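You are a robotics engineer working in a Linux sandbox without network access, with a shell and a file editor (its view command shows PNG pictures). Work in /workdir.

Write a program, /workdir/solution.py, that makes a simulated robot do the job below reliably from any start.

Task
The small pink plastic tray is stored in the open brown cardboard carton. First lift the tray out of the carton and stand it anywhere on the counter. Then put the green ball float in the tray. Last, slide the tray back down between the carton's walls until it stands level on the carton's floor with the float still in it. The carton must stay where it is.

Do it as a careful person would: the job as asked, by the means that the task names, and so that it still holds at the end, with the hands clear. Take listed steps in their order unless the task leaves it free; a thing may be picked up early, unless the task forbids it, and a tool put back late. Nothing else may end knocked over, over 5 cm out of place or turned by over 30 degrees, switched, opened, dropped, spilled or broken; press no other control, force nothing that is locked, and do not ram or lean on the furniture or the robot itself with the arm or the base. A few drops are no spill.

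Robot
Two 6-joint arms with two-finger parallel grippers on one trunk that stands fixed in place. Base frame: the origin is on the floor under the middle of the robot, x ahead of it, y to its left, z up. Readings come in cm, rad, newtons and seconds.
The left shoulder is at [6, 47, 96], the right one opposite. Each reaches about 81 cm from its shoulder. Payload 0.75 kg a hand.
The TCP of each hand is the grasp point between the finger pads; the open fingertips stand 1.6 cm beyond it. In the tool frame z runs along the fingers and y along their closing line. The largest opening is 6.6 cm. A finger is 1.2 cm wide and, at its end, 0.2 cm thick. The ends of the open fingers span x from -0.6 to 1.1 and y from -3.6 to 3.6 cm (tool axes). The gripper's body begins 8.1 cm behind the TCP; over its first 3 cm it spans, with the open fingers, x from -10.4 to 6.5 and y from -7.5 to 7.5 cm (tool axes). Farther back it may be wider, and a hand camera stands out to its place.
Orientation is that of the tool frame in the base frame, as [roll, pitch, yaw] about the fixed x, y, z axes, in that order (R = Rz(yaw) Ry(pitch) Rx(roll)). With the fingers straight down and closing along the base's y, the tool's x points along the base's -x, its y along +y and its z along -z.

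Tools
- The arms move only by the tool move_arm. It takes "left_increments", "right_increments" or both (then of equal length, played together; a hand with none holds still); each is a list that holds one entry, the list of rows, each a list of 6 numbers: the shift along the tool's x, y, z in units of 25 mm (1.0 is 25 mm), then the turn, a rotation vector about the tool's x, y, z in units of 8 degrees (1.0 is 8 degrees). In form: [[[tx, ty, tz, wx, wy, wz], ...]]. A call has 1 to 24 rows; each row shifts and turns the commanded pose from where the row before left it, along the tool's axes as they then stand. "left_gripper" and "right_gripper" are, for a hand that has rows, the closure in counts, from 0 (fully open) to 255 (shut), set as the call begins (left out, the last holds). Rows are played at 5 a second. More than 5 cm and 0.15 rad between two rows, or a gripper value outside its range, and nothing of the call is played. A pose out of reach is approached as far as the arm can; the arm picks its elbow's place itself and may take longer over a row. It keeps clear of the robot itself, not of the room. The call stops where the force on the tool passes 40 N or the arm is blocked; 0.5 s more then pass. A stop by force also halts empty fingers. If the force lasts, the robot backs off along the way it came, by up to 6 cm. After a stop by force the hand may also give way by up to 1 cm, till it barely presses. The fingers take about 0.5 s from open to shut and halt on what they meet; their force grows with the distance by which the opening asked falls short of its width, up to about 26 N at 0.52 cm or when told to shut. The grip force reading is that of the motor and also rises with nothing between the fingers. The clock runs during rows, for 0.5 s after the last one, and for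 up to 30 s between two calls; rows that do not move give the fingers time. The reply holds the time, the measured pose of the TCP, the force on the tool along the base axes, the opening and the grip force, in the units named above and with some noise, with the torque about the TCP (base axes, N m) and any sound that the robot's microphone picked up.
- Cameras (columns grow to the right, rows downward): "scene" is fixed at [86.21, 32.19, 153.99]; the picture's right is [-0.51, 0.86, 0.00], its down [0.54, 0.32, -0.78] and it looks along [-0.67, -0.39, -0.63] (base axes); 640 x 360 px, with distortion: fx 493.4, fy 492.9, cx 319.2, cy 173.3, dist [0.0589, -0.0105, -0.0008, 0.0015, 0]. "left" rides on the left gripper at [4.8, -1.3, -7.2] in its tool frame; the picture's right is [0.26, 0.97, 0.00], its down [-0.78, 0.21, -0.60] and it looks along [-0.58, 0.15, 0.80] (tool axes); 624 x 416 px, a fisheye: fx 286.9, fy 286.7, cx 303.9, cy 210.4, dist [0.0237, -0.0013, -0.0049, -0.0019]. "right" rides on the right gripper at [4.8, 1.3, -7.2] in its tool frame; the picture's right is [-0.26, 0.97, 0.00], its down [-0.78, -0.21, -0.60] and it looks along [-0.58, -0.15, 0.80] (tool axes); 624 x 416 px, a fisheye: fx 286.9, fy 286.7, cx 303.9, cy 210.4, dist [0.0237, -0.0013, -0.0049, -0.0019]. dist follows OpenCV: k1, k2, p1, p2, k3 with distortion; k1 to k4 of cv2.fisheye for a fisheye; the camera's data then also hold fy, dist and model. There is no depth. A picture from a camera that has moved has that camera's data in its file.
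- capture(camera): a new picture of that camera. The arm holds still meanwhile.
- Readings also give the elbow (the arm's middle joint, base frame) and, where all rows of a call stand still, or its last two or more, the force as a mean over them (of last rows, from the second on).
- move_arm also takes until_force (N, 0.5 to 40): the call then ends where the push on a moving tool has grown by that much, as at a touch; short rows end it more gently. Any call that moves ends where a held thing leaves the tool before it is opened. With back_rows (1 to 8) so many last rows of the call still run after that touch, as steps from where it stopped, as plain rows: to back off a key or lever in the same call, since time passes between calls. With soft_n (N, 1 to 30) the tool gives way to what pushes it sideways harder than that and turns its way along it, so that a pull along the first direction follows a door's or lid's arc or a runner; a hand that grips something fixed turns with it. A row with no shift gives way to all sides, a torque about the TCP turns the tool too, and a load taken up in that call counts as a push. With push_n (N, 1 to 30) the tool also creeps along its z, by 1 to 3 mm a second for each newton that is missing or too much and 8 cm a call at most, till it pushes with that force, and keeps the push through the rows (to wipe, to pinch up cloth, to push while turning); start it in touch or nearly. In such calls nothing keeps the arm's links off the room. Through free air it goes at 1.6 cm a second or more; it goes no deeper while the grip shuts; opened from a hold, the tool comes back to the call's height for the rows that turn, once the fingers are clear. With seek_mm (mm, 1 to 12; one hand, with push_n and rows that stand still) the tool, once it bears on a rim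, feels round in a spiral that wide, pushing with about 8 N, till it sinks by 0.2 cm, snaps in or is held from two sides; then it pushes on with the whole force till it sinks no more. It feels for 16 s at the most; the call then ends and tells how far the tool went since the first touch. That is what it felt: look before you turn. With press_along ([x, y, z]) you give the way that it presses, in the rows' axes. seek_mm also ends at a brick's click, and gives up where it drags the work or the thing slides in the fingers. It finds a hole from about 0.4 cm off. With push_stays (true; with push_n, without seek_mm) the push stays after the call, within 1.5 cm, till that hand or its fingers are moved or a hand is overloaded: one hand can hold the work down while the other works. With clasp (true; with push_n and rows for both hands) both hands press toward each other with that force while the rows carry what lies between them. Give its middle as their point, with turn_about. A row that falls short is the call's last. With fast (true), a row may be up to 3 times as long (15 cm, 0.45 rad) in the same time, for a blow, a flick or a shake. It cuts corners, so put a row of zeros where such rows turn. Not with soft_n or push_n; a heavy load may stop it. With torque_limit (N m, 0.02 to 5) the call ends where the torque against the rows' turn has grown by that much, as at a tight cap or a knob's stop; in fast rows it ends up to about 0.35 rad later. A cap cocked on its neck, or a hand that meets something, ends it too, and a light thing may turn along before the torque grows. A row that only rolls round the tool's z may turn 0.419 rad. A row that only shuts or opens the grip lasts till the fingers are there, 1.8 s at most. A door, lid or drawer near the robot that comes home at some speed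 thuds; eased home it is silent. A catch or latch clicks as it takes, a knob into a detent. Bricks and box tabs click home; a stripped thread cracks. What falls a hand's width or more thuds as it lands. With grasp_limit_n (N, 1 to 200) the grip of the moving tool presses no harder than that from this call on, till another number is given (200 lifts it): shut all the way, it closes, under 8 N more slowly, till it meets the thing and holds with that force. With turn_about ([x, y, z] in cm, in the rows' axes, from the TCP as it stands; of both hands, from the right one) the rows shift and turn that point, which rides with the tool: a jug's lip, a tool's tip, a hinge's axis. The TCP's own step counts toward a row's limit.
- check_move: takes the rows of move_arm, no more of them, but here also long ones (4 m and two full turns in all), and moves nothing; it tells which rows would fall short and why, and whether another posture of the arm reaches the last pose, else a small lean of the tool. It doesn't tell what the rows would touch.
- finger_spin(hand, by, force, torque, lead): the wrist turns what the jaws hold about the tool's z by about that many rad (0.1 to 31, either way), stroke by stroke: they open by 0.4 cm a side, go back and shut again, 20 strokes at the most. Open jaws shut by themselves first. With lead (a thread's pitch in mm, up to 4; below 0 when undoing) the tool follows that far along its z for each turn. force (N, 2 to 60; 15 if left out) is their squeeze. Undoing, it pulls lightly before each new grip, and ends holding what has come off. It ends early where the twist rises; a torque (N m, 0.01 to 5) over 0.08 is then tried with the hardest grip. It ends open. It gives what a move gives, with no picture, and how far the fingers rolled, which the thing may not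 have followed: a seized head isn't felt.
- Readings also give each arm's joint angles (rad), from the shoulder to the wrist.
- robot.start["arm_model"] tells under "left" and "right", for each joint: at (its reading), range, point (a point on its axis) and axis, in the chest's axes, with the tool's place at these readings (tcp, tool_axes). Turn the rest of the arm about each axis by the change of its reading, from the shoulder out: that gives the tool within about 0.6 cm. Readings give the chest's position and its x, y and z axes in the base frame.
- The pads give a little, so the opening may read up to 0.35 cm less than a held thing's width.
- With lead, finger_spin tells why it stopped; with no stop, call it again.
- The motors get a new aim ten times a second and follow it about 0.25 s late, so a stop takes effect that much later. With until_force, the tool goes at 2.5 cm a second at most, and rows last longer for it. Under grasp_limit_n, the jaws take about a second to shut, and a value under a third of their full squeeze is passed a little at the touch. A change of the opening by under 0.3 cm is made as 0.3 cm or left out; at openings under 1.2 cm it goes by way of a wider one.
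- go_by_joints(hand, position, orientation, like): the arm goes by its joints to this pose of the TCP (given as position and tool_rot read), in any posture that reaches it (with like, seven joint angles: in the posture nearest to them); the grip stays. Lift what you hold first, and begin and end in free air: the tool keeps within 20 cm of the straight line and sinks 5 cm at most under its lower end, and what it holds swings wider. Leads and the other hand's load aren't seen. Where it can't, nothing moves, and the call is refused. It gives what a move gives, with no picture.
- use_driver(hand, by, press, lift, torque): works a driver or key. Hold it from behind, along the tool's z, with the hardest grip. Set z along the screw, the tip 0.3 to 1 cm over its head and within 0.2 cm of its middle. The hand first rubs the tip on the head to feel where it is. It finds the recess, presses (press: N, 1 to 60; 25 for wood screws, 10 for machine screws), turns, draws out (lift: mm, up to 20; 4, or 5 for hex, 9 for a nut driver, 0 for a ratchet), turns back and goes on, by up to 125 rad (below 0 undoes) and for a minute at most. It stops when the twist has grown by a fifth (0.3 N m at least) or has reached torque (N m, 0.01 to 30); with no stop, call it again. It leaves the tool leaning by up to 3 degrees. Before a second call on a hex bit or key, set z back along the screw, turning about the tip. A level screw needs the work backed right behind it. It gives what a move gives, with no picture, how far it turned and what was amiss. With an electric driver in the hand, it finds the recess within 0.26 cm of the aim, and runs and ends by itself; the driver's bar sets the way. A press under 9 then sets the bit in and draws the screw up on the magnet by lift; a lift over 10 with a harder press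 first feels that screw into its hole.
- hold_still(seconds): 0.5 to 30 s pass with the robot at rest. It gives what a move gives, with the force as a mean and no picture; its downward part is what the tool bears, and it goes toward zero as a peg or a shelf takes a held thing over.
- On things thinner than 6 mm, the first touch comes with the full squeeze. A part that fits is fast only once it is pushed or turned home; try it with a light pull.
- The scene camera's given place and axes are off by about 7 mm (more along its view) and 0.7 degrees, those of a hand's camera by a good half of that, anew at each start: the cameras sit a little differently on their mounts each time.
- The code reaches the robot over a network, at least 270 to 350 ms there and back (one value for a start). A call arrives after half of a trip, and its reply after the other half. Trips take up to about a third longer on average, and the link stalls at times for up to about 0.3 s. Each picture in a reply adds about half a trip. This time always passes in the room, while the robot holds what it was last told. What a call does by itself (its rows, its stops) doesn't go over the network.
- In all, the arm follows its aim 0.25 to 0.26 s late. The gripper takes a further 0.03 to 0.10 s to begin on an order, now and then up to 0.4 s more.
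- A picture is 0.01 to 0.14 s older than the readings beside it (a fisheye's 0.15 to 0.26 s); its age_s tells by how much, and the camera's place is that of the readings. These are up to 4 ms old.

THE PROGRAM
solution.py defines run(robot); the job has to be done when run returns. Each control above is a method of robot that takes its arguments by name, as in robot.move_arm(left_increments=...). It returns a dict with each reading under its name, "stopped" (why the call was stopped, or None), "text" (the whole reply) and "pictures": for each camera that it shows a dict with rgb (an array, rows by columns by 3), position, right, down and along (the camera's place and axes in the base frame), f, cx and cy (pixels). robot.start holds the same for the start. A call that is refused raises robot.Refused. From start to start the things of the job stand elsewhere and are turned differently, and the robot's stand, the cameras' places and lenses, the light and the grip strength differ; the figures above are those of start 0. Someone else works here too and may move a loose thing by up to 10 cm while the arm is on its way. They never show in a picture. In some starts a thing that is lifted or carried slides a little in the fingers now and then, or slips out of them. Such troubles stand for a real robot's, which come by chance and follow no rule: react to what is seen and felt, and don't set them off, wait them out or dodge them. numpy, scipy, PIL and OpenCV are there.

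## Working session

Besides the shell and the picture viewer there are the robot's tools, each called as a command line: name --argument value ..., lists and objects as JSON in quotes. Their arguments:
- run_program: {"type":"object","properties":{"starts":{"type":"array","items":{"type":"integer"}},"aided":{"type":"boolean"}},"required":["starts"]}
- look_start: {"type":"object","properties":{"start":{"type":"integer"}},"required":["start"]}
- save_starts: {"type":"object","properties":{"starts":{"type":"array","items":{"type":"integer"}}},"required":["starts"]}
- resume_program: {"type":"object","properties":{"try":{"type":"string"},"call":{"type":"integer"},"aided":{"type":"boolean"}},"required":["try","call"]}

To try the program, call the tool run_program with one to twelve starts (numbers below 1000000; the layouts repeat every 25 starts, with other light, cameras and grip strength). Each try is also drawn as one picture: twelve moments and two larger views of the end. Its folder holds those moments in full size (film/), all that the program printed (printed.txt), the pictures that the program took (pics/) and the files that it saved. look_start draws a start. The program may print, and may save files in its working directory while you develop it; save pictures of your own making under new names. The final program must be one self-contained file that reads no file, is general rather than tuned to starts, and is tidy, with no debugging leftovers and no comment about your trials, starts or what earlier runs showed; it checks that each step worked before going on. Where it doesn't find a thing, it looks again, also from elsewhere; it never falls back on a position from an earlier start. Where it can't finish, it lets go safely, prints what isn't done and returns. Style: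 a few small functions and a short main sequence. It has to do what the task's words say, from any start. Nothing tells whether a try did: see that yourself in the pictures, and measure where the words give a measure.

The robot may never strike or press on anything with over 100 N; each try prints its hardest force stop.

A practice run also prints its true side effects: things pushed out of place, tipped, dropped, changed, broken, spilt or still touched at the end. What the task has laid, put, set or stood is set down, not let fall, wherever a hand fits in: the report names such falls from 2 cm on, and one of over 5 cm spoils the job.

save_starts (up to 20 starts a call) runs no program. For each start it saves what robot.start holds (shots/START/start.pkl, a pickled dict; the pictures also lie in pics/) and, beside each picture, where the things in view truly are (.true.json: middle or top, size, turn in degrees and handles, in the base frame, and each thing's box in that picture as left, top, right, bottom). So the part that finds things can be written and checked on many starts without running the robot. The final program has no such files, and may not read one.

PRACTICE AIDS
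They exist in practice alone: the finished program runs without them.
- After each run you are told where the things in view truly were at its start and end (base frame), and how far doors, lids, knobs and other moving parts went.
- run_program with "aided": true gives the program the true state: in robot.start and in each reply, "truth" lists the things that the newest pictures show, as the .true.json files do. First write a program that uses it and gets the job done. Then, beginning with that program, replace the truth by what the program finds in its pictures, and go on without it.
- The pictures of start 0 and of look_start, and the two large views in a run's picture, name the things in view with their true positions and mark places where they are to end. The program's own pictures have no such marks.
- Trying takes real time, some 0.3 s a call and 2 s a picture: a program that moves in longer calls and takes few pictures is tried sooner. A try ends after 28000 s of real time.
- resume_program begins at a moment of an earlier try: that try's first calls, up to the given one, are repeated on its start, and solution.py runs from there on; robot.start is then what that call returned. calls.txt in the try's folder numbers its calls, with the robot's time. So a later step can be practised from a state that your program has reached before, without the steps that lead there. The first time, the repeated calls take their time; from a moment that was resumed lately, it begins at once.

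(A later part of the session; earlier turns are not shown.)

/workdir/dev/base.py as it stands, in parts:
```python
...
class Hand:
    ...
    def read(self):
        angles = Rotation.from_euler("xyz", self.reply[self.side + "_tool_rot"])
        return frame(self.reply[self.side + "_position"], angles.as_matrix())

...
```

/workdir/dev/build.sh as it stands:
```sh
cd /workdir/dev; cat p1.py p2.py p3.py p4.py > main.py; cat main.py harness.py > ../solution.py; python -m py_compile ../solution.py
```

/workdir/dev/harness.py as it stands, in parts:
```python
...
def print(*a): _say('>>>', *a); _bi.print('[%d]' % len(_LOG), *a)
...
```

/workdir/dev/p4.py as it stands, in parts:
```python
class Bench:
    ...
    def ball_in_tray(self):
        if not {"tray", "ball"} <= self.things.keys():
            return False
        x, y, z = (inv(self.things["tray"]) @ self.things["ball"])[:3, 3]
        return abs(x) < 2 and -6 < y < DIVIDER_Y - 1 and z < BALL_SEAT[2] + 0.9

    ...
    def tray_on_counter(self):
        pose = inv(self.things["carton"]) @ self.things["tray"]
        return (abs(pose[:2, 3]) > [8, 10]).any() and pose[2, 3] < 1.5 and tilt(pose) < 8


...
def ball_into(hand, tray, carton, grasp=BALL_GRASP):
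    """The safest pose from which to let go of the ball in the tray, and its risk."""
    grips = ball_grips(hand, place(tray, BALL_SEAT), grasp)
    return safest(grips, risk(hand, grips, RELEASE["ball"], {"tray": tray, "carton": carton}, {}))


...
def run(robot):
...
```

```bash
    name, load, opening = hand.held, hand.load, RELEASE.get(hand.held, hand.opening + 1.3)
    bench.things.update({n: hand.pose @ pose for n, pose in load.items()})
    bench.set_down.add(name)
    hand.load = {}
    hand.grip(min(opening, FULL_OPENING))
    hand.go(raised(hand.pose @ frame([0, 0, -5.5]), 1.5), pace=1.2, runs=1)
    hand.grip(4 if name == "tray" else FULL_OPENING)
    return bench.look(hand, "tray", *load)


def free_hands(bench):
    """Puts back whatever is still held, and takes the hands away from the things."""
    for hand in bench.hands[::-1]:
        try:
            if hand.load:
                travel(bench, hand, raised(hand.origin @ inv(hand.grasp), 1))
                hand.go(hand.origin @ inv(hand.grasp), pace=1.0, runs=1)
            if hand.pose[2, 3] < COUNTER + 12:
                let_go(bench, hand)
            park(bench, hand)
        except Trouble as trouble:
            print(f"Trouble while freeing the hands: {trouble}.")


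# ------------------------------------------------------------------- steps

ROUNDS = 8


def find_edge(bench):
    x, y = bench.things["carton"][:2, 3]
    travel(bench, bench.left, overhead(min(x, 39), y + 3))
    if "carton" not in bench.look(bench.left, "tray"):
        raise Trouble("the carton is not where it was")
    bench.edge = counter_edge(bench.view, bench.left, bench.things["carton"])


def take_ball_aside(bench, spot):
    """Takes the ball off the tray's spot, and holds it out of the left hand's way."""
    hand, aside = bench.right, bench.things["ball"][:3, 3].copy()
    aside[1] = spot[1, 3] - 24
    park(bench, bench.left)
    pick_up(bench, hand, "ball")
    goal = frame(aside, hand.pose[:3, :3]) @ frame(-hand.grasp[:3, 3])
    travel(bench, hand, raised(goal, 1))
    hand.go(goal, pace=0.8, runs=1)
    hand.origin = bench.things["ball"] = goal @ hand.grasp


def make_room(bench, hand):
    """Chooses the tray's spot on the counter, and clears the ball off it if there is no other good one."""
    if bench.edge is None:
        find_edge(bench)
    spot, danger = tray_spot(bench, hand, ["carton"])
    if bench.right.load or bench.ball_in_tray():
        return spot
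    clear_spot, clear_danger = tray_spot(bench, hand, ["carton", "ball"])
    if clear_danger < danger + 0.5 or hand is bench.right:
        return clear_spot
    take_ball_aside(bench, spot)
    return spot


def stand_tray(bench):
    hand = best_hand(bench, "tray")
    spot = make_room(bench, hand)
    pick_up(bench, hand, "tray", spot)
    approach(bench, hand, "carton", lambda: (spot @ inv(hand.grasp), 0), tolerance=0.8)
    if "tray" not in let_go(bench, hand) or not bench.tray_on_counter():
        raise Trouble("the tray does not stand on the counter")
    park(bench, hand)


def fill_tray(bench):
    hand = bench.right if bench.right.load else best_hand(bench, "ball")
    if not hand.load:
        pick_up(bench, hand, "ball")
    approach(bench, hand, "tray",
             lambda: ball_into(hand, bench.things["tray"], bench.things["carton"], hand.grasp[:3, 3]))
    if not let_go(bench, hand) >= {"tray", "ball"} or not bench.ball_in_tray():
        raise Trouble("the ball is not seen in the tray")
    park(bench, hand)


def return_tray(bench):
    hand = bench.left
    if best_hand(bench, "tray") is not hand:
        stand_tray(bench)
    pick_up(bench, hand, "tray", seat_in_carton(bench, 0.5))
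    approach(bench, hand, "carton", lambda: tray_into(bench, hand))
    if let_go(bench, hand) != set(SHAPES) or not (bench.tray_in_carton() and bench.ball_in_tray()):
        raise Trouble("the tray is not seen level in the carton with the ball in it")
    park(bench, hand)


def steps_left(bench):
    """What is still to do, by what was last seen."""
    steps = [(stand_tray, "standing the tray on the counter"), (fill_tray, "putting the ball in the tray"),
             (return_tray, "putting the tray back in the carton")]
    if bench.ball_in_tray():
        return steps[2:]
    if "tray" in bench.set_down and "tray" in bench.things and bench.tray_on_counter():
        if ball_into(bench.right, bench.things["tray"], bench.things["carton"])[1] < 3:
            return steps[1:]
    return steps


def run(robot):
    bench = Bench(robot)
    for _ in range(ROUNDS):
        try:
            missing = survey(bench)
            if missing:
                print(f"The {' and the '.join(sorted(missing))} cannot be found.")
                break
            for step, _ in steps_left(bench):
                step(bench)
            print("Done: the tray stands level in the carton with the ball in it.")
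            return
        except Trouble as trouble:
            print(f"Trouble: {trouble}.")
            free_hands(bench)
    print(f"Not done: {', '.join(words for _, words in steps_left(bench))}.")
E
sh build.sh; awk 'length>120{print FILENAME": "FNR": "length}' main.py; wc -l main.py; python -m pyflakes main.py 2>&1 | head; sed -n 1,30p p3.py; python t_tip.py 038 040 042; python rl.py 037_start50 13 49 79
```

```text
977 main.py
python3.13: No module named pyflakes

# -------------------------------------------------------- cameras and arms

# For gripping: the width between the pads, the openings before and after, and the first and the full squeeze in N.
WIDTH = {"tray": 0.3, "ball": 4.1}
OPEN = {"tray": 1.4, "ball": FULL_OPENING}
RELEASE = {"tray": 1.3, "ball": 4.9}
SQUEEZES = (7, 14)

# How far each joint trails its command for friction.
JOINT_PLAY = np.radians([0.15, 1.05, 0, 0.5, 0.3, 0.3, 0.3])


class Trouble(Exception):
    """A step did not come out as it should."""


class Eye:
    """A camera, and what its pictures have told about the error of its readings."""

    def __init__(self, robot, name):
        self.robot, self.name, self.load = robot, name, {}
        self.read = self.mount = self.read_mount = np.eye(4)
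        self.offset, self.twist = np.zeros(3), np.eye(3)
        self.slack = [1] * 3 + [0.01] * 3

    @property
    def pose(self):
        return frame(self.read[:3, 3] + self.offset, self.read[:3, :3] @ self.twist)

../runs/038_start50/pics/039_scene.png 3 tray [-0.7  -3.69  4.51] rpy [-27.   9.  -6.] ball [  5.6  -19.22   1.9 ] 2.7s
../runs/040_start50/pics/039_scene.png 3 tray [ -0.81 -14.13   5.71] rpy [26. -1. -0.] ball [  5.69 -19.41   1.94] 2.5s
../runs/042_start50/pics/039_scene.png 3 tray [-3.85 -2.1   8.22] rpy [ 0.  1. -1.] ball [  5.53 -19.14   1.88] 3.0s
13 {'tray', 'ball', 'carton'}Traceback (most recent call last):
  File "/workdir/dev/rl.py", line 27, in <module>
    F,B,eye,L=setup(sys.argv[1],int(a)); seen=B.look(eye,*L['before'].get('wanted',SHAPES),radius=L['before']['radius']); print(a,seen); im=draw(B.view,eye,B.things); ImageDraw.Draw(im).text((5,5),a+' '+str(seen),fill='red'); ims.append(im)
              ~~~~~^^^^^^^^^^^^^^^^^^^^
  File "/workdir/dev/rl.py", line 7, in setup
    F=Fake('/workdir/runs/'+run); B=Bench(F); L=[l for l in F.D['looks'] if l['call']==call][0]; b=L['before']
                                                ~~~~~~~~~~~~~~~~~~~~~~~~~~~~~~~~~~~~~~~~~~~~^^^
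IndexError: list index out of range
```

```bash
cd /workdir/dev && python - <<'E'
s=open('p4.py').read()
s=s.replace('''            for step, _ in steps_left(bench):
                step(bench)''','''            for step in steps_left(bench):
                step(bench)''')
a=s.index('def steps_left('); b=s.index('def run(')
s=s[:a]+'''STEPS = {stand_tray: "standing the tray on the counter", fill_tray: "putting the ball in the tray",
         return_tray: "putting the tray back in the carton"}


def steps_left(bench):
    """What is still to do, by what was last seen."""
    if bench.ball_in_tray():
        return [return_tray]
    if "tray" in bench.set_down and "tray" in bench.things and bench.tray_on_counter():
        if ball_into(bench.right, bench.things["tray"], bench.things["carton"])[1] < 3:
            return [fill_tray, return_tray]
    return [stand_tray, fill_tray, return_tray]


'''+s[b:]
s=s.replace("""{', '.join(words for _, words in steps_left(bench))}""","""{', '.join(STEPS[step] for step in steps_left(bench))}""")
open('p4.py','w').write(s)
h=open('harness.py').read()
h=h.replace("def run(robot):\n    t0","STEPS = dict(zip((stand_tray, fill_tray, return_tray), STEPS.values()))\ndef run(robot):\n    t0")
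open('harness.py','w').write(h)
E
sh build.sh; cp main.py ../solution.py; python -m py_compile ../solution.py; tail -38 ../solution.py
```

```text
        stand_tray(bench)
    pick_up(bench, hand, "tray", seat_in_carton(bench, 0.5))
    approach(bench, hand, "carton", lambda: tray_into(bench, hand))
    if let_go(bench, hand) != set(SHAPES) or not (bench.tray_in_carton() and bench.ball_in_tray()):
        raise Trouble("the tray is not seen level in the carton with the ball in it")
    park(bench, hand)


STEPS = {stand_tray: "standing the tray on the counter", fill_tray: "putting the ball in the tray",
         return_tray: "putting the tray back in the carton"}


def steps_left(bench):
    """What is still to do, by what was last seen."""
    if bench.ball_in_tray():
        return [return_tray]
    if "tray" in bench.set_down and "tray" in bench.things and bench.tray_on_counter():
        if ball_into(bench.right, bench.things["tray"], bench.things["carton"])[1] < 3:
            return [fill_tray, return_tray]
    return [stand_tray, fill_tray, return_tray]


def run(robot):
    bench = Bench(robot)
    for _ in range(ROUNDS):
        try:
            missing = survey(bench)
            if missing:
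                print(f"The {' and the '.join(sorted(missing))} cannot be found.")
                break
            for step in steps_left(bench):
                step(bench)
            print("Done: the tray stands level in the carton with the ball in it.")
            return
        except Trouble as trouble:
            print(f"Trouble: {trouble}.")
            free_hands(bench)
    print(f"Not done: {', '.join(STEPS[step] for step in steps_left(bench))}.")
```

run_program --starts '[100,101,102,103,104,105,106,107,108,109,110,111]'

```text
start 100: the program ran to its end; ended at 145 s after 84 calls; force stops 0; side effects: none; picture: runs/053_start100/film.png
truly, at the start (base frame, cm): pink desk tray middle [45.9, 12.0, 94.2], turned -90.0 degrees; glass counter top [81.5, 0.0, 92.0], turned -90.0 degrees; ball float middle [51.5, -6.8, 94.1], turned -26.0 degrees; line carton top [45.9, 12.0, 92.4], turned 0.0 degrees; open line carton middle [45.9, 12.0, 94.7], turned 0.0 degrees
truly, at the end (base frame, cm): pink desk tray middle [46.2, 11.8, 94.2], turned -90.0 degrees; ball float middle [45.8, 11.4, 94.9], turned -54.0 degrees; line carton top [45.9, 12.0, 92.4], turned 0.0 degrees; open line carton middle [45.9, 12.0, 94.7], turned 0.0 degrees
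Done: the tray stands level in the carton with the ball in it.

start 101: the program ran to its end; ended at 147 s after 83 calls; force stops 0; side effects: none; picture: runs/053_start101/film.png
truly, at the start (base frame, cm): pink desk tray middle [45.9, 7.0, 94.2], turned -90.0 degrees; glass counter top [71.5, -5.0, 92.0], turned -90.0 degrees; ball float middle [48.5, -10.7, 94.1], turned 127.0 degrees; line carton top [45.9, 7.0, 92.4], turned 0.0 degrees; open line carton middle [45.9, 7.0, 94.7], turned 0.0 degrees
truly, at the end (base frame, cm): pink desk tray middle [46.1, 6.9, 94.2], turned -90.0 degrees; ball float middle [45.8, 6.4, 94.9], turned 94.0 degrees; line carton top [45.9, 7.0, 92.4], turned 0.0 degrees; open line carton middle [45.9, 7.0, 94.7], turned 0.0 degrees; steel washer dish middle [63.0, -40.0, 92.7], turned -90.0 degrees
truly, parts that move: big reel bail turns from 0 (shut) to 140 (open) degrees: -0 at the start, -0 to -0 on the way, -0 at the end; small reel bail turns from 0 (shut) to 140 (open) degrees: -0 at the start, -0 to -0 on the way, -0 at the end; stripped reel bail turns from 0 (shut) to 140 (open) degrees: -0 at the start, -0 to -0 on the way, -0 at the end
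Done: the tray stands level in the carton with the ball in it.

start 102: the program ran to its end; ended at 151 s after 81 calls; force stops 0; side effects: none; picture: runs/053_start102/film.png
truly, at the start (base frame, cm): pink desk tray middle [49.9, 12.0, 94.2], turned -90.0 degrees; glass counter top [76.5, 0.0, 92.0], turned -90.0 degrees; ball float middle [56.2, -5.9, 94.1], turned -148.0 degrees; line carton top [49.9, 12.0, 92.4], turned 0.0 degrees; open line carton middle [49.9, 12.0, 94.7], turned 0.0 degrees
truly, at the end (base frame, cm): pink desk tray middle [50.1, 11.7, 94.2], turned -90.0 degrees; ball float middle [49.7, 11.4, 94.9], turned 177.0 degrees; line carton top [49.9, 12.0, 92.4], turned 0.0 degrees; open line carton middle [49.9, 12.0, 94.7], turned 0.0 degrees; brass shim washer middle [66.6, -35.4, 92.4], turned -90.0 degrees; steel washer dish middle [68.0, -35.0, 92.7], turned -90.0 degrees; brass shim washer middle [68.6, -33.6, 92.4], turned -90.0 degrees; brass shim washer middle [69.2, -36.2, 92.4], turned -90.0 degrees
truly, parts that move: big reel bail turns from 0 (shut) to 140 (open) degrees: -0 at the start, -0 to -0 on the way, -0 at the end; small reel bail turns from 0 (shut) to 140 (open) degrees: -0 at the start, -0 to -0 on the way, -0 at the end
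Done: the tray stands level in the carton with the ball in it.

start 103: the program ran to its end; ended at 158 s after 83 calls; force stops 0; side effects: none; picture: runs/053_start103/film.png
truly, at the start (base frame, cm): pink desk tray middle [50.3, 2.0, 94.2], turned -90.0 degrees; glass counter top [76.5, -10.0, 92.0], turned -90.0 degrees; ball float middle [52.1, -13.5, 94.1], turned -156.0 degrees; line carton top [50.3, 2.0, 92.4], turned 0.0 degrees; open line carton middle [50.3, 2.0, 94.7], turned 0.0 degrees
truly, at the end (base frame, cm): pink desk tray middle [50.8, 1.9, 94.2], turned -90.0 degrees; ball float middle [50.8, 1.6, 94.9], turned 171.0 degrees; line carton top [50.3, 2.0, 92.4], turned 0.0 degrees; open line carton middle [50.3, 2.0, 94.7], turned 0.0 degrees; steel washer dish middle [68.0, -45.0, 92.7], turned -90.0 degrees
Done: the tray stands level in the carton with the ball in it.

start 104: the program ran to its end; ended at 148 s after 88 calls; force stops 0; side effects: none; picture: runs/053_start104/film.png
truly, at the start (base frame, cm): pink desk tray middle [40.1, 12.0, 94.2], turned -90.0 degrees; glass counter top [76.5, 0.0, 92.0], turned -90.0 degrees; ball float middle [48.5, -6.7, 94.1], turned -136.0 degrees; line carton top [40.1, 12.0, 92.4], turned 0.0 degrees; open line carton middle [40.1, 12.0, 94.7], turned 0.0 degrees
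truly, at the end (base frame, cm): pink desk tray middle [40.3, 11.8, 94.2], turned -90.0 degrees; ball float middle [39.9, 11.3, 94.9], turned -175.0 degrees; line carton top [40.1, 12.0, 92.4], turned 0.0 degrees; open line carton middle [40.1, 12.0, 94.7], turned 0.0 degrees; steel washer dish middle [68.0, -35.0, 92.7], turned -90.0 degrees
Done: the tray stands level in the carton with the ball in it.

start 105: the program ran to its end; ended at 157 s after 84 calls; force stops 0; side effects: none; picture: runs/053_start105/film.png
truly, at the start (base frame, cm): pink desk tray middle [42.9, 12.0, 94.2], turned -90.0 degrees; glass counter top [81.5, 0.0, 92.0], turned -90.0 degrees; ball float middle [48.4, -4.0, 94.1], turned 63.0 degrees; line carton top [42.9, 12.0, 92.4], turned 0.0 degrees; open line carton middle [42.9, 12.0, 94.7], turned 0.0 degrees
truly, at the end (base frame, cm): pink desk tray middle [43.1, 11.8, 94.2], turned -90.0 degrees; ball float middle [42.7, 11.1, 94.9], turned 27.0 degrees; line carton top [42.9, 12.0, 92.4], turned 0.0 degrees; open line carton middle [42.9, 12.0, 94.7], turned 0.0 degrees; steel washer dish middle [73.0, -35.0, 92.7], turned -90.0 degrees
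Done: the tray stands level in the carton with the ball in it.

start 106: the program ran to its end; ended at 164 s after 87 calls; force stops 1, the hardest at 40 N; side effects: none; picture: runs/053_start106/film.png
truly, at the start (base frame, cm): pink desk tray middle [45.9, 12.0, 94.2], turned -90.0 degrees; glass counter top [81.5, 0.0, 92.0], turned -90.0 degrees; ball float middle [48.1, -4.5, 94.1], turned 70.0 degrees; line carton top [45.9, 12.0, 92.4], turned 0.0 degrees; open line carton middle [45.9, 12.0, 94.7], turned 0.0 degrees
truly, at the end (base frame, cm): pink desk tray middle [46.1, 11.6, 94.2], turned -90.0 degrees; glass counter top [81.5, 0.0, 92.0], turned -90.0 degrees; ball float middle [46.2, 11.1, 94.9], turned 31.0 degrees; line carton top [45.9, 12.0, 92.4], turned 0.0 degrees; open line carton middle [45.9, 12.0, 94.7], turned 0.0 degrees; steel washer dish middle [73.0, -35.0, 92.7], turned -90.0 degrees
Done: the tray stands level in the carton with the ball in it.

start 107: the program ran to its end; ended at 152 s after 84 calls; force stops 0; side effects: none; picture: runs/053_start107/film.png
truly, at the start (base frame, cm): pink desk tray middle [42.1, 12.0, 94.2], turned -90.0 degrees; ball float middle [45.1, -3.1, 94.1], turned 19.0 degrees; line carton top [42.1, 12.0, 92.4], turned 0.0 degrees; open line carton middle [42.1, 12.0, 94.7], turned 0.0 degrees; toothbrush middle [66.0, -58.0, 92.8], turned -93.0 degrees
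truly, at the end (base frame, cm): pink desk tray middle [42.3, 11.8, 94.2], turned -90.0 degrees; ball float middle [41.9, 11.2, 94.9], turned 10.0 degrees; line carton top [42.1, 12.0, 92.4], turned 0.0 degrees; open line carton middle [42.1, 12.0, 94.7], turned 0.0 degrees; steel washer dish middle [68.0, -35.0, 92.7], turned -90.0 degrees; brass shim washer middle [69.2, -36.2, 92.4], turned -90.0 degrees
Done: the tray stands level in the carton with the ball in it.

start 108: the program ran to its end; ended at 168 s after 94 calls; force stops 0; side effects: none; picture: runs/053_start108/film.png
truly, at the start (base frame, cm): pink desk tray middle [44.1, 12.0, 94.2], turned -90.0 degrees; glass counter top [81.5, 0.0, 92.0], turned -90.0 degrees; ball float middle [53.0, -3.1, 94.1], turned 172.0 degrees; line carton top [44.1, 12.0, 92.4], turned 0.0 degrees; open line carton middle [44.1, 12.0, 94.7], turned 0.0 degrees
truly, at the end (base frame, cm): pink desk tray middle [44.0, 11.6, 94.2], turned -90.0 degrees; ball float middle [43.7, 9.9, 94.9], turned 142.0 degrees; line carton top [44.1, 12.0, 92.4], turned 0.0 degrees; open line carton middle [44.1, 12.0, 94.7], turned 0.0 degrees
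Done: the tray stands level in the carton with the ball in it.

start 109: the program ran to its end; ended at 150 s after 87 calls; force stops 0; side effects: none; picture: runs/053_start109/film.png
truly, at the start (base frame, cm): pink desk tray middle [37.0, 17.0, 94.2], turned -90.0 degrees; glass counter top [76.5, 5.0, 92.0], turned -90.0 degrees; ball float middle [45.0, 1.4, 94.1], turned -135.0 degrees; line carton top [37.0, 17.0, 92.4], turned 0.0 degrees; open line carton middle [37.0, 17.0, 94.7], turned 0.0 degrees; toothbrush middle [66.0, -53.0, 92.8], turned -93.0 degrees
truly, at the end (base frame, cm): pink desk tray middle [37.3, 16.8, 94.2], turned -90.0 degrees; ball float middle [37.3, 16.4, 94.9], turned -158.0 degrees; line carton top [37.0, 17.0, 92.4], turned 0.0 degrees; open line carton middle [37.0, 17.0, 94.7], turned 0.0 degrees; steel washer dish middle [68.0, -30.0, 92.7], turned -90.0 degrees
Done: the tray stands level in the carton with the ball in it.

start 110: the program ran to its end; ended at 145 s after 84 calls; force stops 0; side effects: none; picture: runs/053_start110/film.png
truly, at the start (base frame, cm): pink desk tray middle [38.9, 7.0, 94.2], turned -90.0 degrees; glass counter top [71.5, -5.0, 92.0], turned -90.0 degrees; ball float middle [44.9, -10.6, 94.1], turned -120.0 degrees; line carton top [38.9, 7.0, 92.4], turned 0.0 degrees; open line carton middle [38.9, 7.0, 94.7], turned 0.0 degrees
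truly, at the end (base frame, cm): pink desk tray middle [39.1, 6.7, 94.2], turned -89.0 degrees; glass counter top [71.5, -5.0, 92.0], turned -90.0 degrees; ball float middle [39.0, 6.3, 94.9], turned -132.0 degrees; line carton top [38.9, 7.0, 92.4], turned 0.0 degrees; open line carton middle [38.9, 7.0, 94.7], turned 0.0 degrees; brass shim washer middle [61.6, -40.4, 92.4], turned -90.0 degrees; steel washer dish middle [63.0, -40.0, 92.7], turned -90.0 degrees; brass shim washer middle [64.2, -41.2, 92.4], turned -90.0 degrees; toothbrush middle [61.0, -63.0, 92.8], turned -93.0 degrees
Done: the tray stands level in the carton with the ball in it.

start 111: the program ran to its end; ended at 172 s after 91 calls; force stops 0; side effects: none; picture: runs/053_start111/film.png
truly, at the start (base frame, cm): pink desk tray middle [44.5, 7.0, 94.2], turned -90.0 degrees; glass counter top [81.5, -5.0, 92.0], turned -90.0 degrees; ball float middle [49.1, -10.1, 94.1], turned -14.0 degrees; line carton top [44.5, 7.0, 92.4], turned 0.0 degrees; open line carton middle [44.5, 7.0, 94.7], turned 0.0 degrees
truly, at the end (base frame, cm): pink desk tray middle [45.4, 7.0, 94.2], turned -90.0 degrees; ball float middle [44.9, 6.5, 94.9], turned -44.0 degrees; line carton top [44.5, 7.0, 92.4], turned 0.0 degrees; open line carton middle [44.5, 7.0, 94.7], turned 0.0 degrees; steel washer dish middle [73.0, -40.0, 92.7], turned -90.0 degrees
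Done: the tray stands level in the carton with the ball in it.
```

View /workdir/runs/053_start106/film.png

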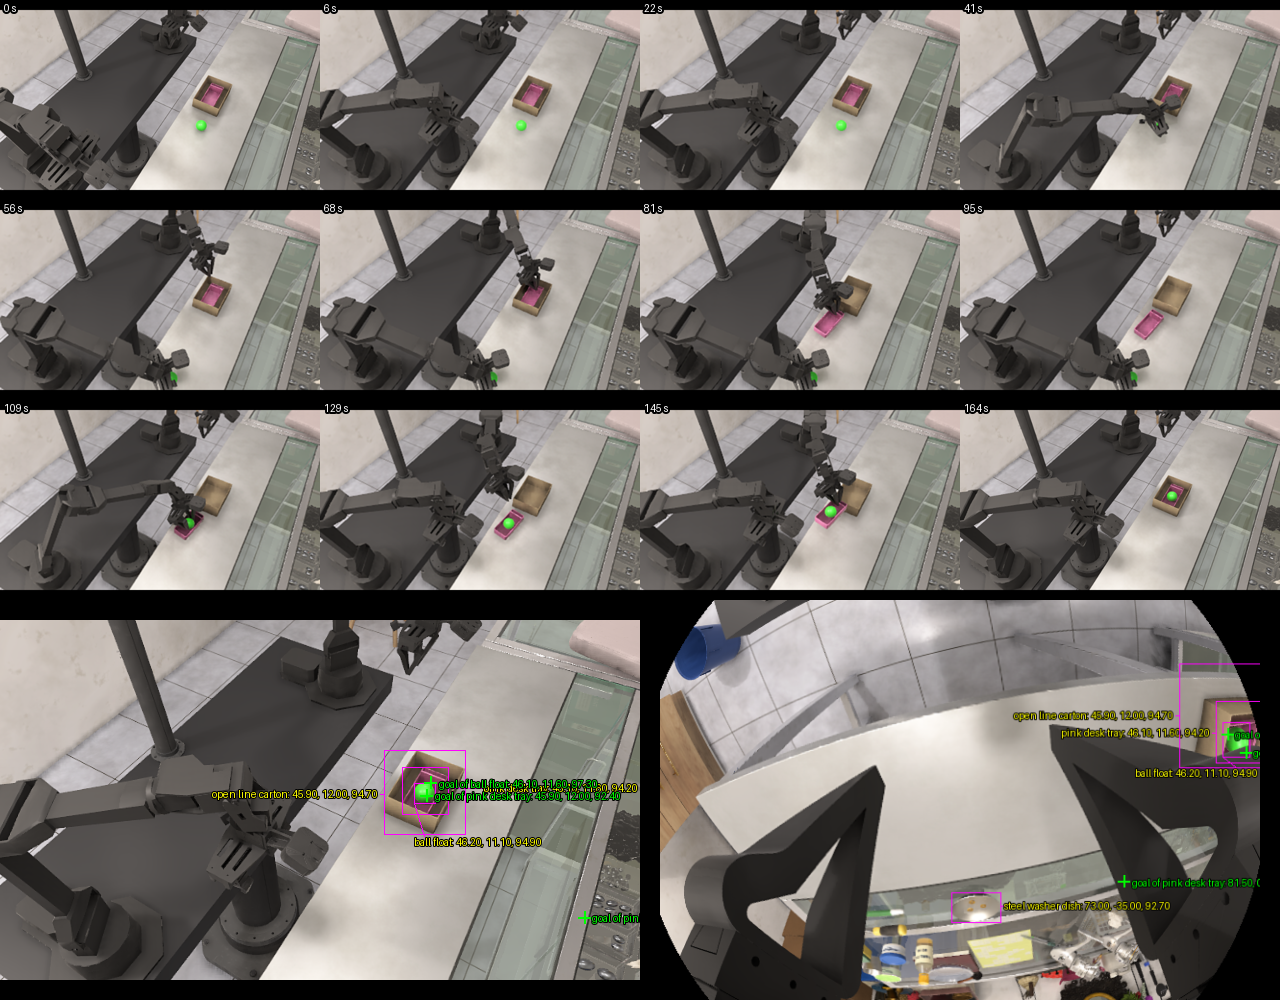

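run_program --starts '[112,113,114,115,116,117,118,119,120,121,122,123]'

```text
start 112: the program ran to its end; ended at 162 s after 90 calls; force stops 0; side effects: none; picture: runs/054_start112/film.png
truly, at the start (base frame, cm): pink desk tray middle [46.9, 7.0, 94.2], turned -90.0 degrees; glass counter top [81.5, -5.0, 92.0], turned -90.0 degrees; ball float middle [55.2, -9.3, 94.1], turned -63.0 degrees; line carton top [46.9, 7.0, 92.4], turned 0.0 degrees; open line carton middle [46.9, 7.0, 94.7], turned 0.0 degrees
truly, at the end (base frame, cm): pink desk tray middle [48.0, 6.7, 94.2], turned -91.0 degrees; ball float middle [47.6, 6.0, 94.9], turned -103.0 degrees; line carton top [46.9, 6.9, 92.4], turned 0.0 degrees; open line carton middle [46.9, 6.9, 94.7], turned 0.0 degrees; steel washer dish middle [73.0, -40.0, 92.7], turned -90.0 degrees
Done: the tray stands level in the carton with the ball in it.

start 113: the program ran to its end; ended at 150 s after 86 calls; force stops 0; side effects: none; picture: runs/054_start113/film.png
truly, at the start (base frame, cm): pink desk tray middle [44.0, 12.0, 94.2], turned -90.0 degrees; glass counter top [76.5, 0.0, 92.0], turned -90.0 degrees; ball float middle [49.9, -3.6, 94.1], turned -163.0 degrees; line carton top [44.0, 12.0, 92.4], turned 0.0 degrees; open line carton middle [44.0, 12.0, 94.7], turned 0.0 degrees
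truly, at the end (base frame, cm): pink desk tray middle [44.0, 11.7, 94.2], turned -90.0 degrees; ball float middle [43.6, 11.2, 94.9], turned 166.0 degrees; line carton top [44.0, 12.0, 92.4], turned 0.0 degrees; open line carton middle [44.0, 12.0, 94.7], turned 0.0 degrees; brass shim washer middle [66.6, -35.4, 92.4], turned -90.0 degrees; steel washer dish middle [68.0, -35.0, 92.7], turned -90.0 degrees; brass shim washer middle [68.6, -33.6, 92.4], turned -90.0 degrees; brass shim washer middle [69.2, -36.2, 92.4], turned -90.0 degrees
Done: the tray stands level in the carton with the ball in it.

start 114: the program ran to its end; ended at 155 s after 87 calls; force stops 0; side effects: none; picture: runs/054_start114/film.png
truly, at the start (base frame, cm): pink desk tray middle [36.2, 12.0, 94.2], turned -90.0 degrees; glass counter top [76.5, 0.0, 92.0], turned -90.0 degrees; ball float middle [43.5, -3.9, 94.1], turned -40.0 degrees; line carton top [36.2, 12.0, 92.4], turned 0.0 degrees; open line carton middle [36.2, 12.0, 94.7], turned 0.0 degrees; toothbrush middle [66.0, -58.0, 92.8], turned -93.0 degrees; brass shim washer middle [66.6, -35.4, 92.4], turned -90.0 degrees
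truly, at the end (base frame, cm): pink desk tray middle [36.3, 11.8, 94.2], turned -90.0 degrees; ball float middle [36.0, 11.1, 94.9], turned -78.0 degrees; line carton top [36.2, 12.0, 92.4], turned 0.0 degrees; open line carton middle [36.2, 12.0, 94.7], turned 0.0 degrees; brass shim washer middle [66.6, -35.4, 92.4], turned -90.0 degrees; steel washer dish middle [68.0, -35.0, 92.7], turned -90.0 degrees; brass shim washer middle [68.6, -33.6, 92.4], turned -90.0 degrees; brass shim washer middle [69.2, -36.2, 92.4], turned -90.0 degrees
Done: the tray stands level in the carton with the ball in it.

start 115: the program ran to its end; ended at 160 s after 94 calls; force stops 0; side effects: none; picture: runs/054_start115/film.png
truly, at the start (base frame, cm): pink desk tray middle [37.2, 12.0, 94.2], turned -90.0 degrees; ball float middle [44.5, -6.6, 94.1], turned 26.0 degrees; line carton top [37.2, 12.0, 92.4], turned 0.0 degrees; open line carton middle [37.2, 12.0, 94.7], turned 0.0 degrees; toothbrush middle [66.0, -58.0, 92.8], turned -93.0 degrees
truly, at the end (base frame, cm): pink desk tray middle [37.4, 11.8, 94.2], turned -89.0 degrees; ball float middle [37.1, 11.0, 94.9], turned -3.0 degrees; line carton top [37.2, 12.0, 92.4], turned 0.0 degrees; open line carton middle [37.2, 12.0, 94.7], turned 0.0 degrees; steel washer dish middle [68.0, -35.0, 92.7], turned -90.0 degrees
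Done: the tray stands level in the carton with the ball in it.

start 116: the program ran to its end; ended at 140 s after 79 calls; force stops 0; side effects: none; picture: runs/054_start116/film.png
truly, at the start (base frame, cm): pink desk tray middle [36.5, 17.0, 94.2], turned -90.0 degrees; glass counter top [76.5, 5.0, 92.0], turned -90.0 degrees; ball float middle [44.9, 1.7, 94.1], turned -70.0 degrees; line carton top [36.5, 17.0, 92.4], turned 0.0 degrees; open line carton middle [36.5, 17.0, 94.7], turned 0.0 degrees; toothbrush middle [66.0, -53.0, 92.8], turned -93.0 degrees
truly, at the end (base frame, cm): pink desk tray middle [36.7, 16.6, 94.2], turned -90.0 degrees; glass counter top [76.5, 5.0, 92.0], turned -90.0 degrees; ball float middle [36.7, 16.3, 94.9], turned -93.0 degrees; line carton top [36.5, 17.0, 92.4], turned 0.0 degrees; open line carton middle [36.5, 17.0, 94.7], turned 0.0 degrees; steel washer dish middle [68.0, -30.0, 92.7], turned -90.0 degrees
Done: the tray stands level in the carton with the ball in it.

start 117: the program ran to its end; ended at 145 s after 82 calls; force stops 0; side effects: none; picture: runs/054_start117/film.png
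truly, at the start (base frame, cm): pink desk tray middle [48.0, 12.0, 94.2], turned -90.0 degrees; glass counter top [81.5, 0.0, 92.0], turned -90.0 degrees; ball float middle [50.2, -3.3, 94.1], turned -44.0 degrees; line carton top [48.0, 12.0, 92.4], turned 0.0 degrees; open line carton middle [48.0, 12.0, 94.7], turned 0.0 degrees
truly, at the end (base frame, cm): pink desk tray middle [48.4, 12.0, 94.2], turned -89.0 degrees; ball float middle [48.4, 11.5, 94.9], turned -76.0 degrees; line carton top [48.0, 12.0, 92.4], turned 0.0 degrees; open line carton middle [48.0, 12.0, 94.7], turned 0.0 degrees
Done: the tray stands level in the carton with the ball in it.

start 118: the program ran to its end; ended at 158 s after 90 calls; force stops 0; side effects: none; picture: runs/054_start118/film.png
truly, at the start (base frame, cm): pink desk tray middle [49.5, 12.0, 94.2], turned -90.0 degrees; glass counter top [76.5, 0.0, 92.0], turned -90.0 degrees; ball float middle [52.4, -3.4, 94.1], turned -25.0 degrees; line carton top [49.5, 12.0, 92.4], turned 0.0 degrees; open line carton middle [49.5, 12.0, 94.7], turned 0.0 degrees
truly, at the end (base frame, cm): pink desk tray middle [49.6, 12.0, 94.2], turned -89.0 degrees; ball float middle [49.3, 11.6, 94.9], turned -62.0 degrees; line carton top [49.5, 12.0, 92.4], turned 0.0 degrees; open line carton middle [49.5, 12.0, 94.7], turned 0.0 degrees; steel washer dish middle [68.0, -35.0, 92.7], turned -90.0 degrees; brass shim washer middle [69.2, -36.2, 92.4], turned -90.0 degrees
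truly, parts that move: big reel bail turns from 0 (shut) to 140 (open) degrees: -0 at the start, -0 to -0 on the way, -0 at the end
Done: the tray stands level in the carton with the ball in it.

start 119: the program ran to its end; ended at 157 s after 90 calls; force stops 0; side effects: none; picture: runs/054_start119/film.png
truly, at the start (base frame, cm): pink desk tray middle [46.4, 12.0, 94.2], turned -90.0 degrees; glass counter top [81.5, 0.0, 92.0], turned -90.0 degrees; ball float middle [53.8, -3.6, 94.1], turned 6.0 degrees; line carton top [46.4, 12.0, 92.4], turned 0.0 degrees; open line carton middle [46.4, 12.0, 94.7], turned 0.0 degrees
truly, at the end (base frame, cm): pink desk tray middle [46.6, 11.7, 94.2], turned -90.0 degrees; ball float middle [46.2, 11.2, 94.9], turned -68.0 degrees; line carton top [46.4, 12.0, 92.4], turned 0.0 degrees; open line carton middle [46.4, 12.0, 94.7], turned 0.0 degrees; brass shim washer middle [71.6, -35.4, 92.4], turned -90.0 degrees
Done: the tray stands level in the carton with the ball in it.

start 120: the program ran to its end; ended at 159 s after 89 calls; force stops 1, the hardest at 40 N; side effects: none; picture: runs/054_start120/film.png
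truly, at the start (base frame, cm): pink desk tray middle [41.1, 12.0, 94.2], turned -90.0 degrees; glass counter top [81.5, 0.0, 92.0], turned -90.0 degrees; ball float middle [47.7, -4.9, 94.1], turned -149.0 degrees; line carton top [41.1, 12.0, 92.4], turned 0.0 degrees; open line carton middle [41.1, 12.0, 94.7], turned 0.0 degrees
truly, at the end (base frame, cm): pink desk tray middle [41.3, 11.7, 94.2], turned -90.0 degrees; ball float middle [41.3, 11.3, 94.9], turned 174.0 degrees; line carton top [41.1, 12.0, 92.4], turned 0.0 degrees; open line carton middle [41.1, 12.0, 94.7], turned 0.0 degrees; steel washer dish middle [73.0, -35.0, 92.7], turned -90.0 degrees
Done: the tray stands level in the carton with the ball in it.

start 121: the program ran to its end; ended at 147 s after 78 calls; force stops 0; side effects: none; picture: runs/054_start121/film.png
truly, at the start (base frame, cm): pink desk tray middle [45.9, 12.0, 94.2], turned -90.0 degrees; glass counter top [71.5, 0.0, 92.0], turned -90.0 degrees; ball float middle [52.5, -5.1, 94.1], turned -23.0 degrees; line carton top [45.9, 12.0, 92.4], turned 0.0 degrees; open line carton middle [45.9, 12.0, 94.7], turned 0.0 degrees
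truly, at the end (base frame, cm): pink desk tray middle [46.1, 11.8, 94.2], turned -90.0 degrees; ball float middle [45.6, 7.7, 94.9], turned -87.0 degrees; line carton top [45.9, 12.0, 92.4], turned 0.0 degrees; open line carton middle [45.9, 12.0, 94.7], turned 0.0 degrees; steel washer dish middle [63.0, -35.0, 92.7], turned -90.0 degrees; toothbrush middle [61.0, -58.0, 92.8], turned -93.0 degrees
truly, parts that move: big reel bail turns from 0 (shut) to 140 (open) degrees: -0 at the start, -0 to -0 on the way, -0 at the end; small reel bail turns from 0 (shut) to 140 (open) degrees: -0 at the start, -0 to -0 on the way, -0 at the end; big reel rotor turns from 0 (shut) to 360 (open) degrees: -5.2 at the start, -5.2 to -5.2 on the way, -5.2 at the end
Done: the tray stands level in the carton with the ball in it.

start 122: the program ran to its end; ended at 158 s after 88 calls; force stops 0; side effects: none; picture: runs/054_start122/film.png
truly, at the start (base frame, cm): pink desk tray middle [44.9, 7.0, 94.2], turned -90.0 degrees; glass counter top [81.5, -5.0, 92.0], turned -90.0 degrees; ball float middle [48.6, -10.7, 94.1], turned 16.0 degrees; line carton top [44.9, 7.0, 92.4], turned 0.0 degrees; open line carton middle [44.9, 7.0, 94.7], turned 0.0 degrees
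truly, at the end (base frame, cm): pink desk tray middle [46.1, 6.7, 94.2], turned -90.0 degrees; ball float middle [46.1, 6.4, 94.9], turned -20.0 degrees; line carton top [44.9, 7.0, 92.4], turned 0.0 degrees; open line carton middle [44.9, 7.0, 94.7], turned 0.0 degrees
Done: the tray stands level in the carton with the ball in it.

start 123: the program ran to its end; ended at 177 s after 99 calls; force stops 0; side effects: none; picture: runs/054_start123/film.png
truly, at the start (base frame, cm): pink desk tray middle [38.3, 7.0, 94.2], turned -90.0 degrees; glass counter top [76.5, -5.0, 92.0], turned -90.0 degrees; ball float middle [43.2, -11.4, 94.1], turned 31.0 degrees; line carton top [38.3, 7.0, 92.4], turned 0.0 degrees; open line carton middle [38.3, 7.0, 94.7], turned 0.0 degrees
truly, at the end (base frame, cm): pink desk tray middle [38.3, 6.8, 94.2], turned -90.0 degrees; ball float middle [38.4, 6.4, 94.9], turned 10.0 degrees; line carton top [38.3, 7.0, 92.4], turned 0.0 degrees; open line carton middle [38.3, 7.0, 94.7], turned 0.0 degrees; steel washer dish middle [68.0, -40.0, 92.7], turned -90.0 degrees
Done: the tray stands level in the carton with the ball in it.
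```

```bash
cd /workdir && python - <<'E'
import json,glob,pickle
seen=set()
for f in sorted(glob.glob('shots/*/pics/*.true.json')):
    d=json.load(open(f)); L=d if isinstance(d,list) else d.get('things',d)
    for t in L:
        if 'counter' in t['name']:
            k=json.dumps({a:b for a,b in t.items() if a not in('box',)})
            if k not in seen and len(seen)<4: seen.add(k); print(f,k[:400])
print()
for run in sorted(glob.glob('runs/03[67]_*')):
    d=pickle.load(open(run+'/log.pkl','rb')); top=None; spots=[]
    for n,k,r in [(0,0,d['start'])]+d['log']:
        t={x['name']:x for x in r.get('truth') or []}
        top=t.get('glass counter top',top)
        p=t.get('pink desk tray')
        if p and abs(p['centre'][2]-93.8)<0.06: spots.append((p['centre'],p['yaw']))
    print(run[5:],top and (top.get('centre') or top.get('top'),top.get('size')),spots[0])
E
```

```text
shots/0/pics/000_left.true.json {"name": "glass counter", "top": [81.5, 0.0, 92.0], "size": [148.0, 88.0], "yaw": -90.0}
shots/1/pics/000_left.true.json {"name": "glass counter", "top": [71.5, -5.0, 92.0], "size": [148.0, 88.0], "yaw": -90.0}
shots/11/pics/000_left.true.json {"name": "glass counter", "top": [81.5, -5.0, 92.0], "size": [148.0, 88.0], "yaw": -90.0}
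shots/13/pics/000_left.true.json {"name": "glass counter", "top": [76.5, 0.0, 92.0], "size": [148.0, 88.0], "yaw": -90.0}

036_start26 None ([33.9, -2.8, 93.8], -90.0)
036_start42 None ([41.8, -5.2, 93.8], -91.0)
036_start43 None ([37.9, -1.4, 93.8], -90.0)
036_start44 None ([43.8, -5.4, 93.8], -100.0)
036_start45 None ([43.5, -6.4, 93.8], -100.0)
036_start46 None ([34.4, -3.2, 93.8], -90.0)
036_start47 None ([42.8, -10.0, 93.8], -101.0)
036_start49 None ([42.4, -5.5, 93.8], -91.0)
037_start50 None ([43.0, -5.5, 93.8], -100.0)
037_start52 None ([38.5, -1.7, 93.8], -90.0)
037_start53 None ([38.4, -0.1, 93.8], -90.0)
037_start54 None ([38.9, -6.0, 93.8], -98.0)
037_start55 None ([42.9, -5.9, 93.8], -100.0)
037_start56 None ([43.6, -5.8, 93.8], -100.0)
037_start57 None ([36.5, -5.4, 93.8], -90.0)
037_start58 None ([42.6, -5.0, 93.8], -91.0)
037_start59 None ([37.0, -0.9, 93.8], -90.0)
037_start60 None ([34.3, -10.4, 93.8], -110.0)
037_start61 None ([42.1, -9.3, 93.8], -90.0)
037_start62 None ([42.1, -9.3, 93.8], -90.0)
```

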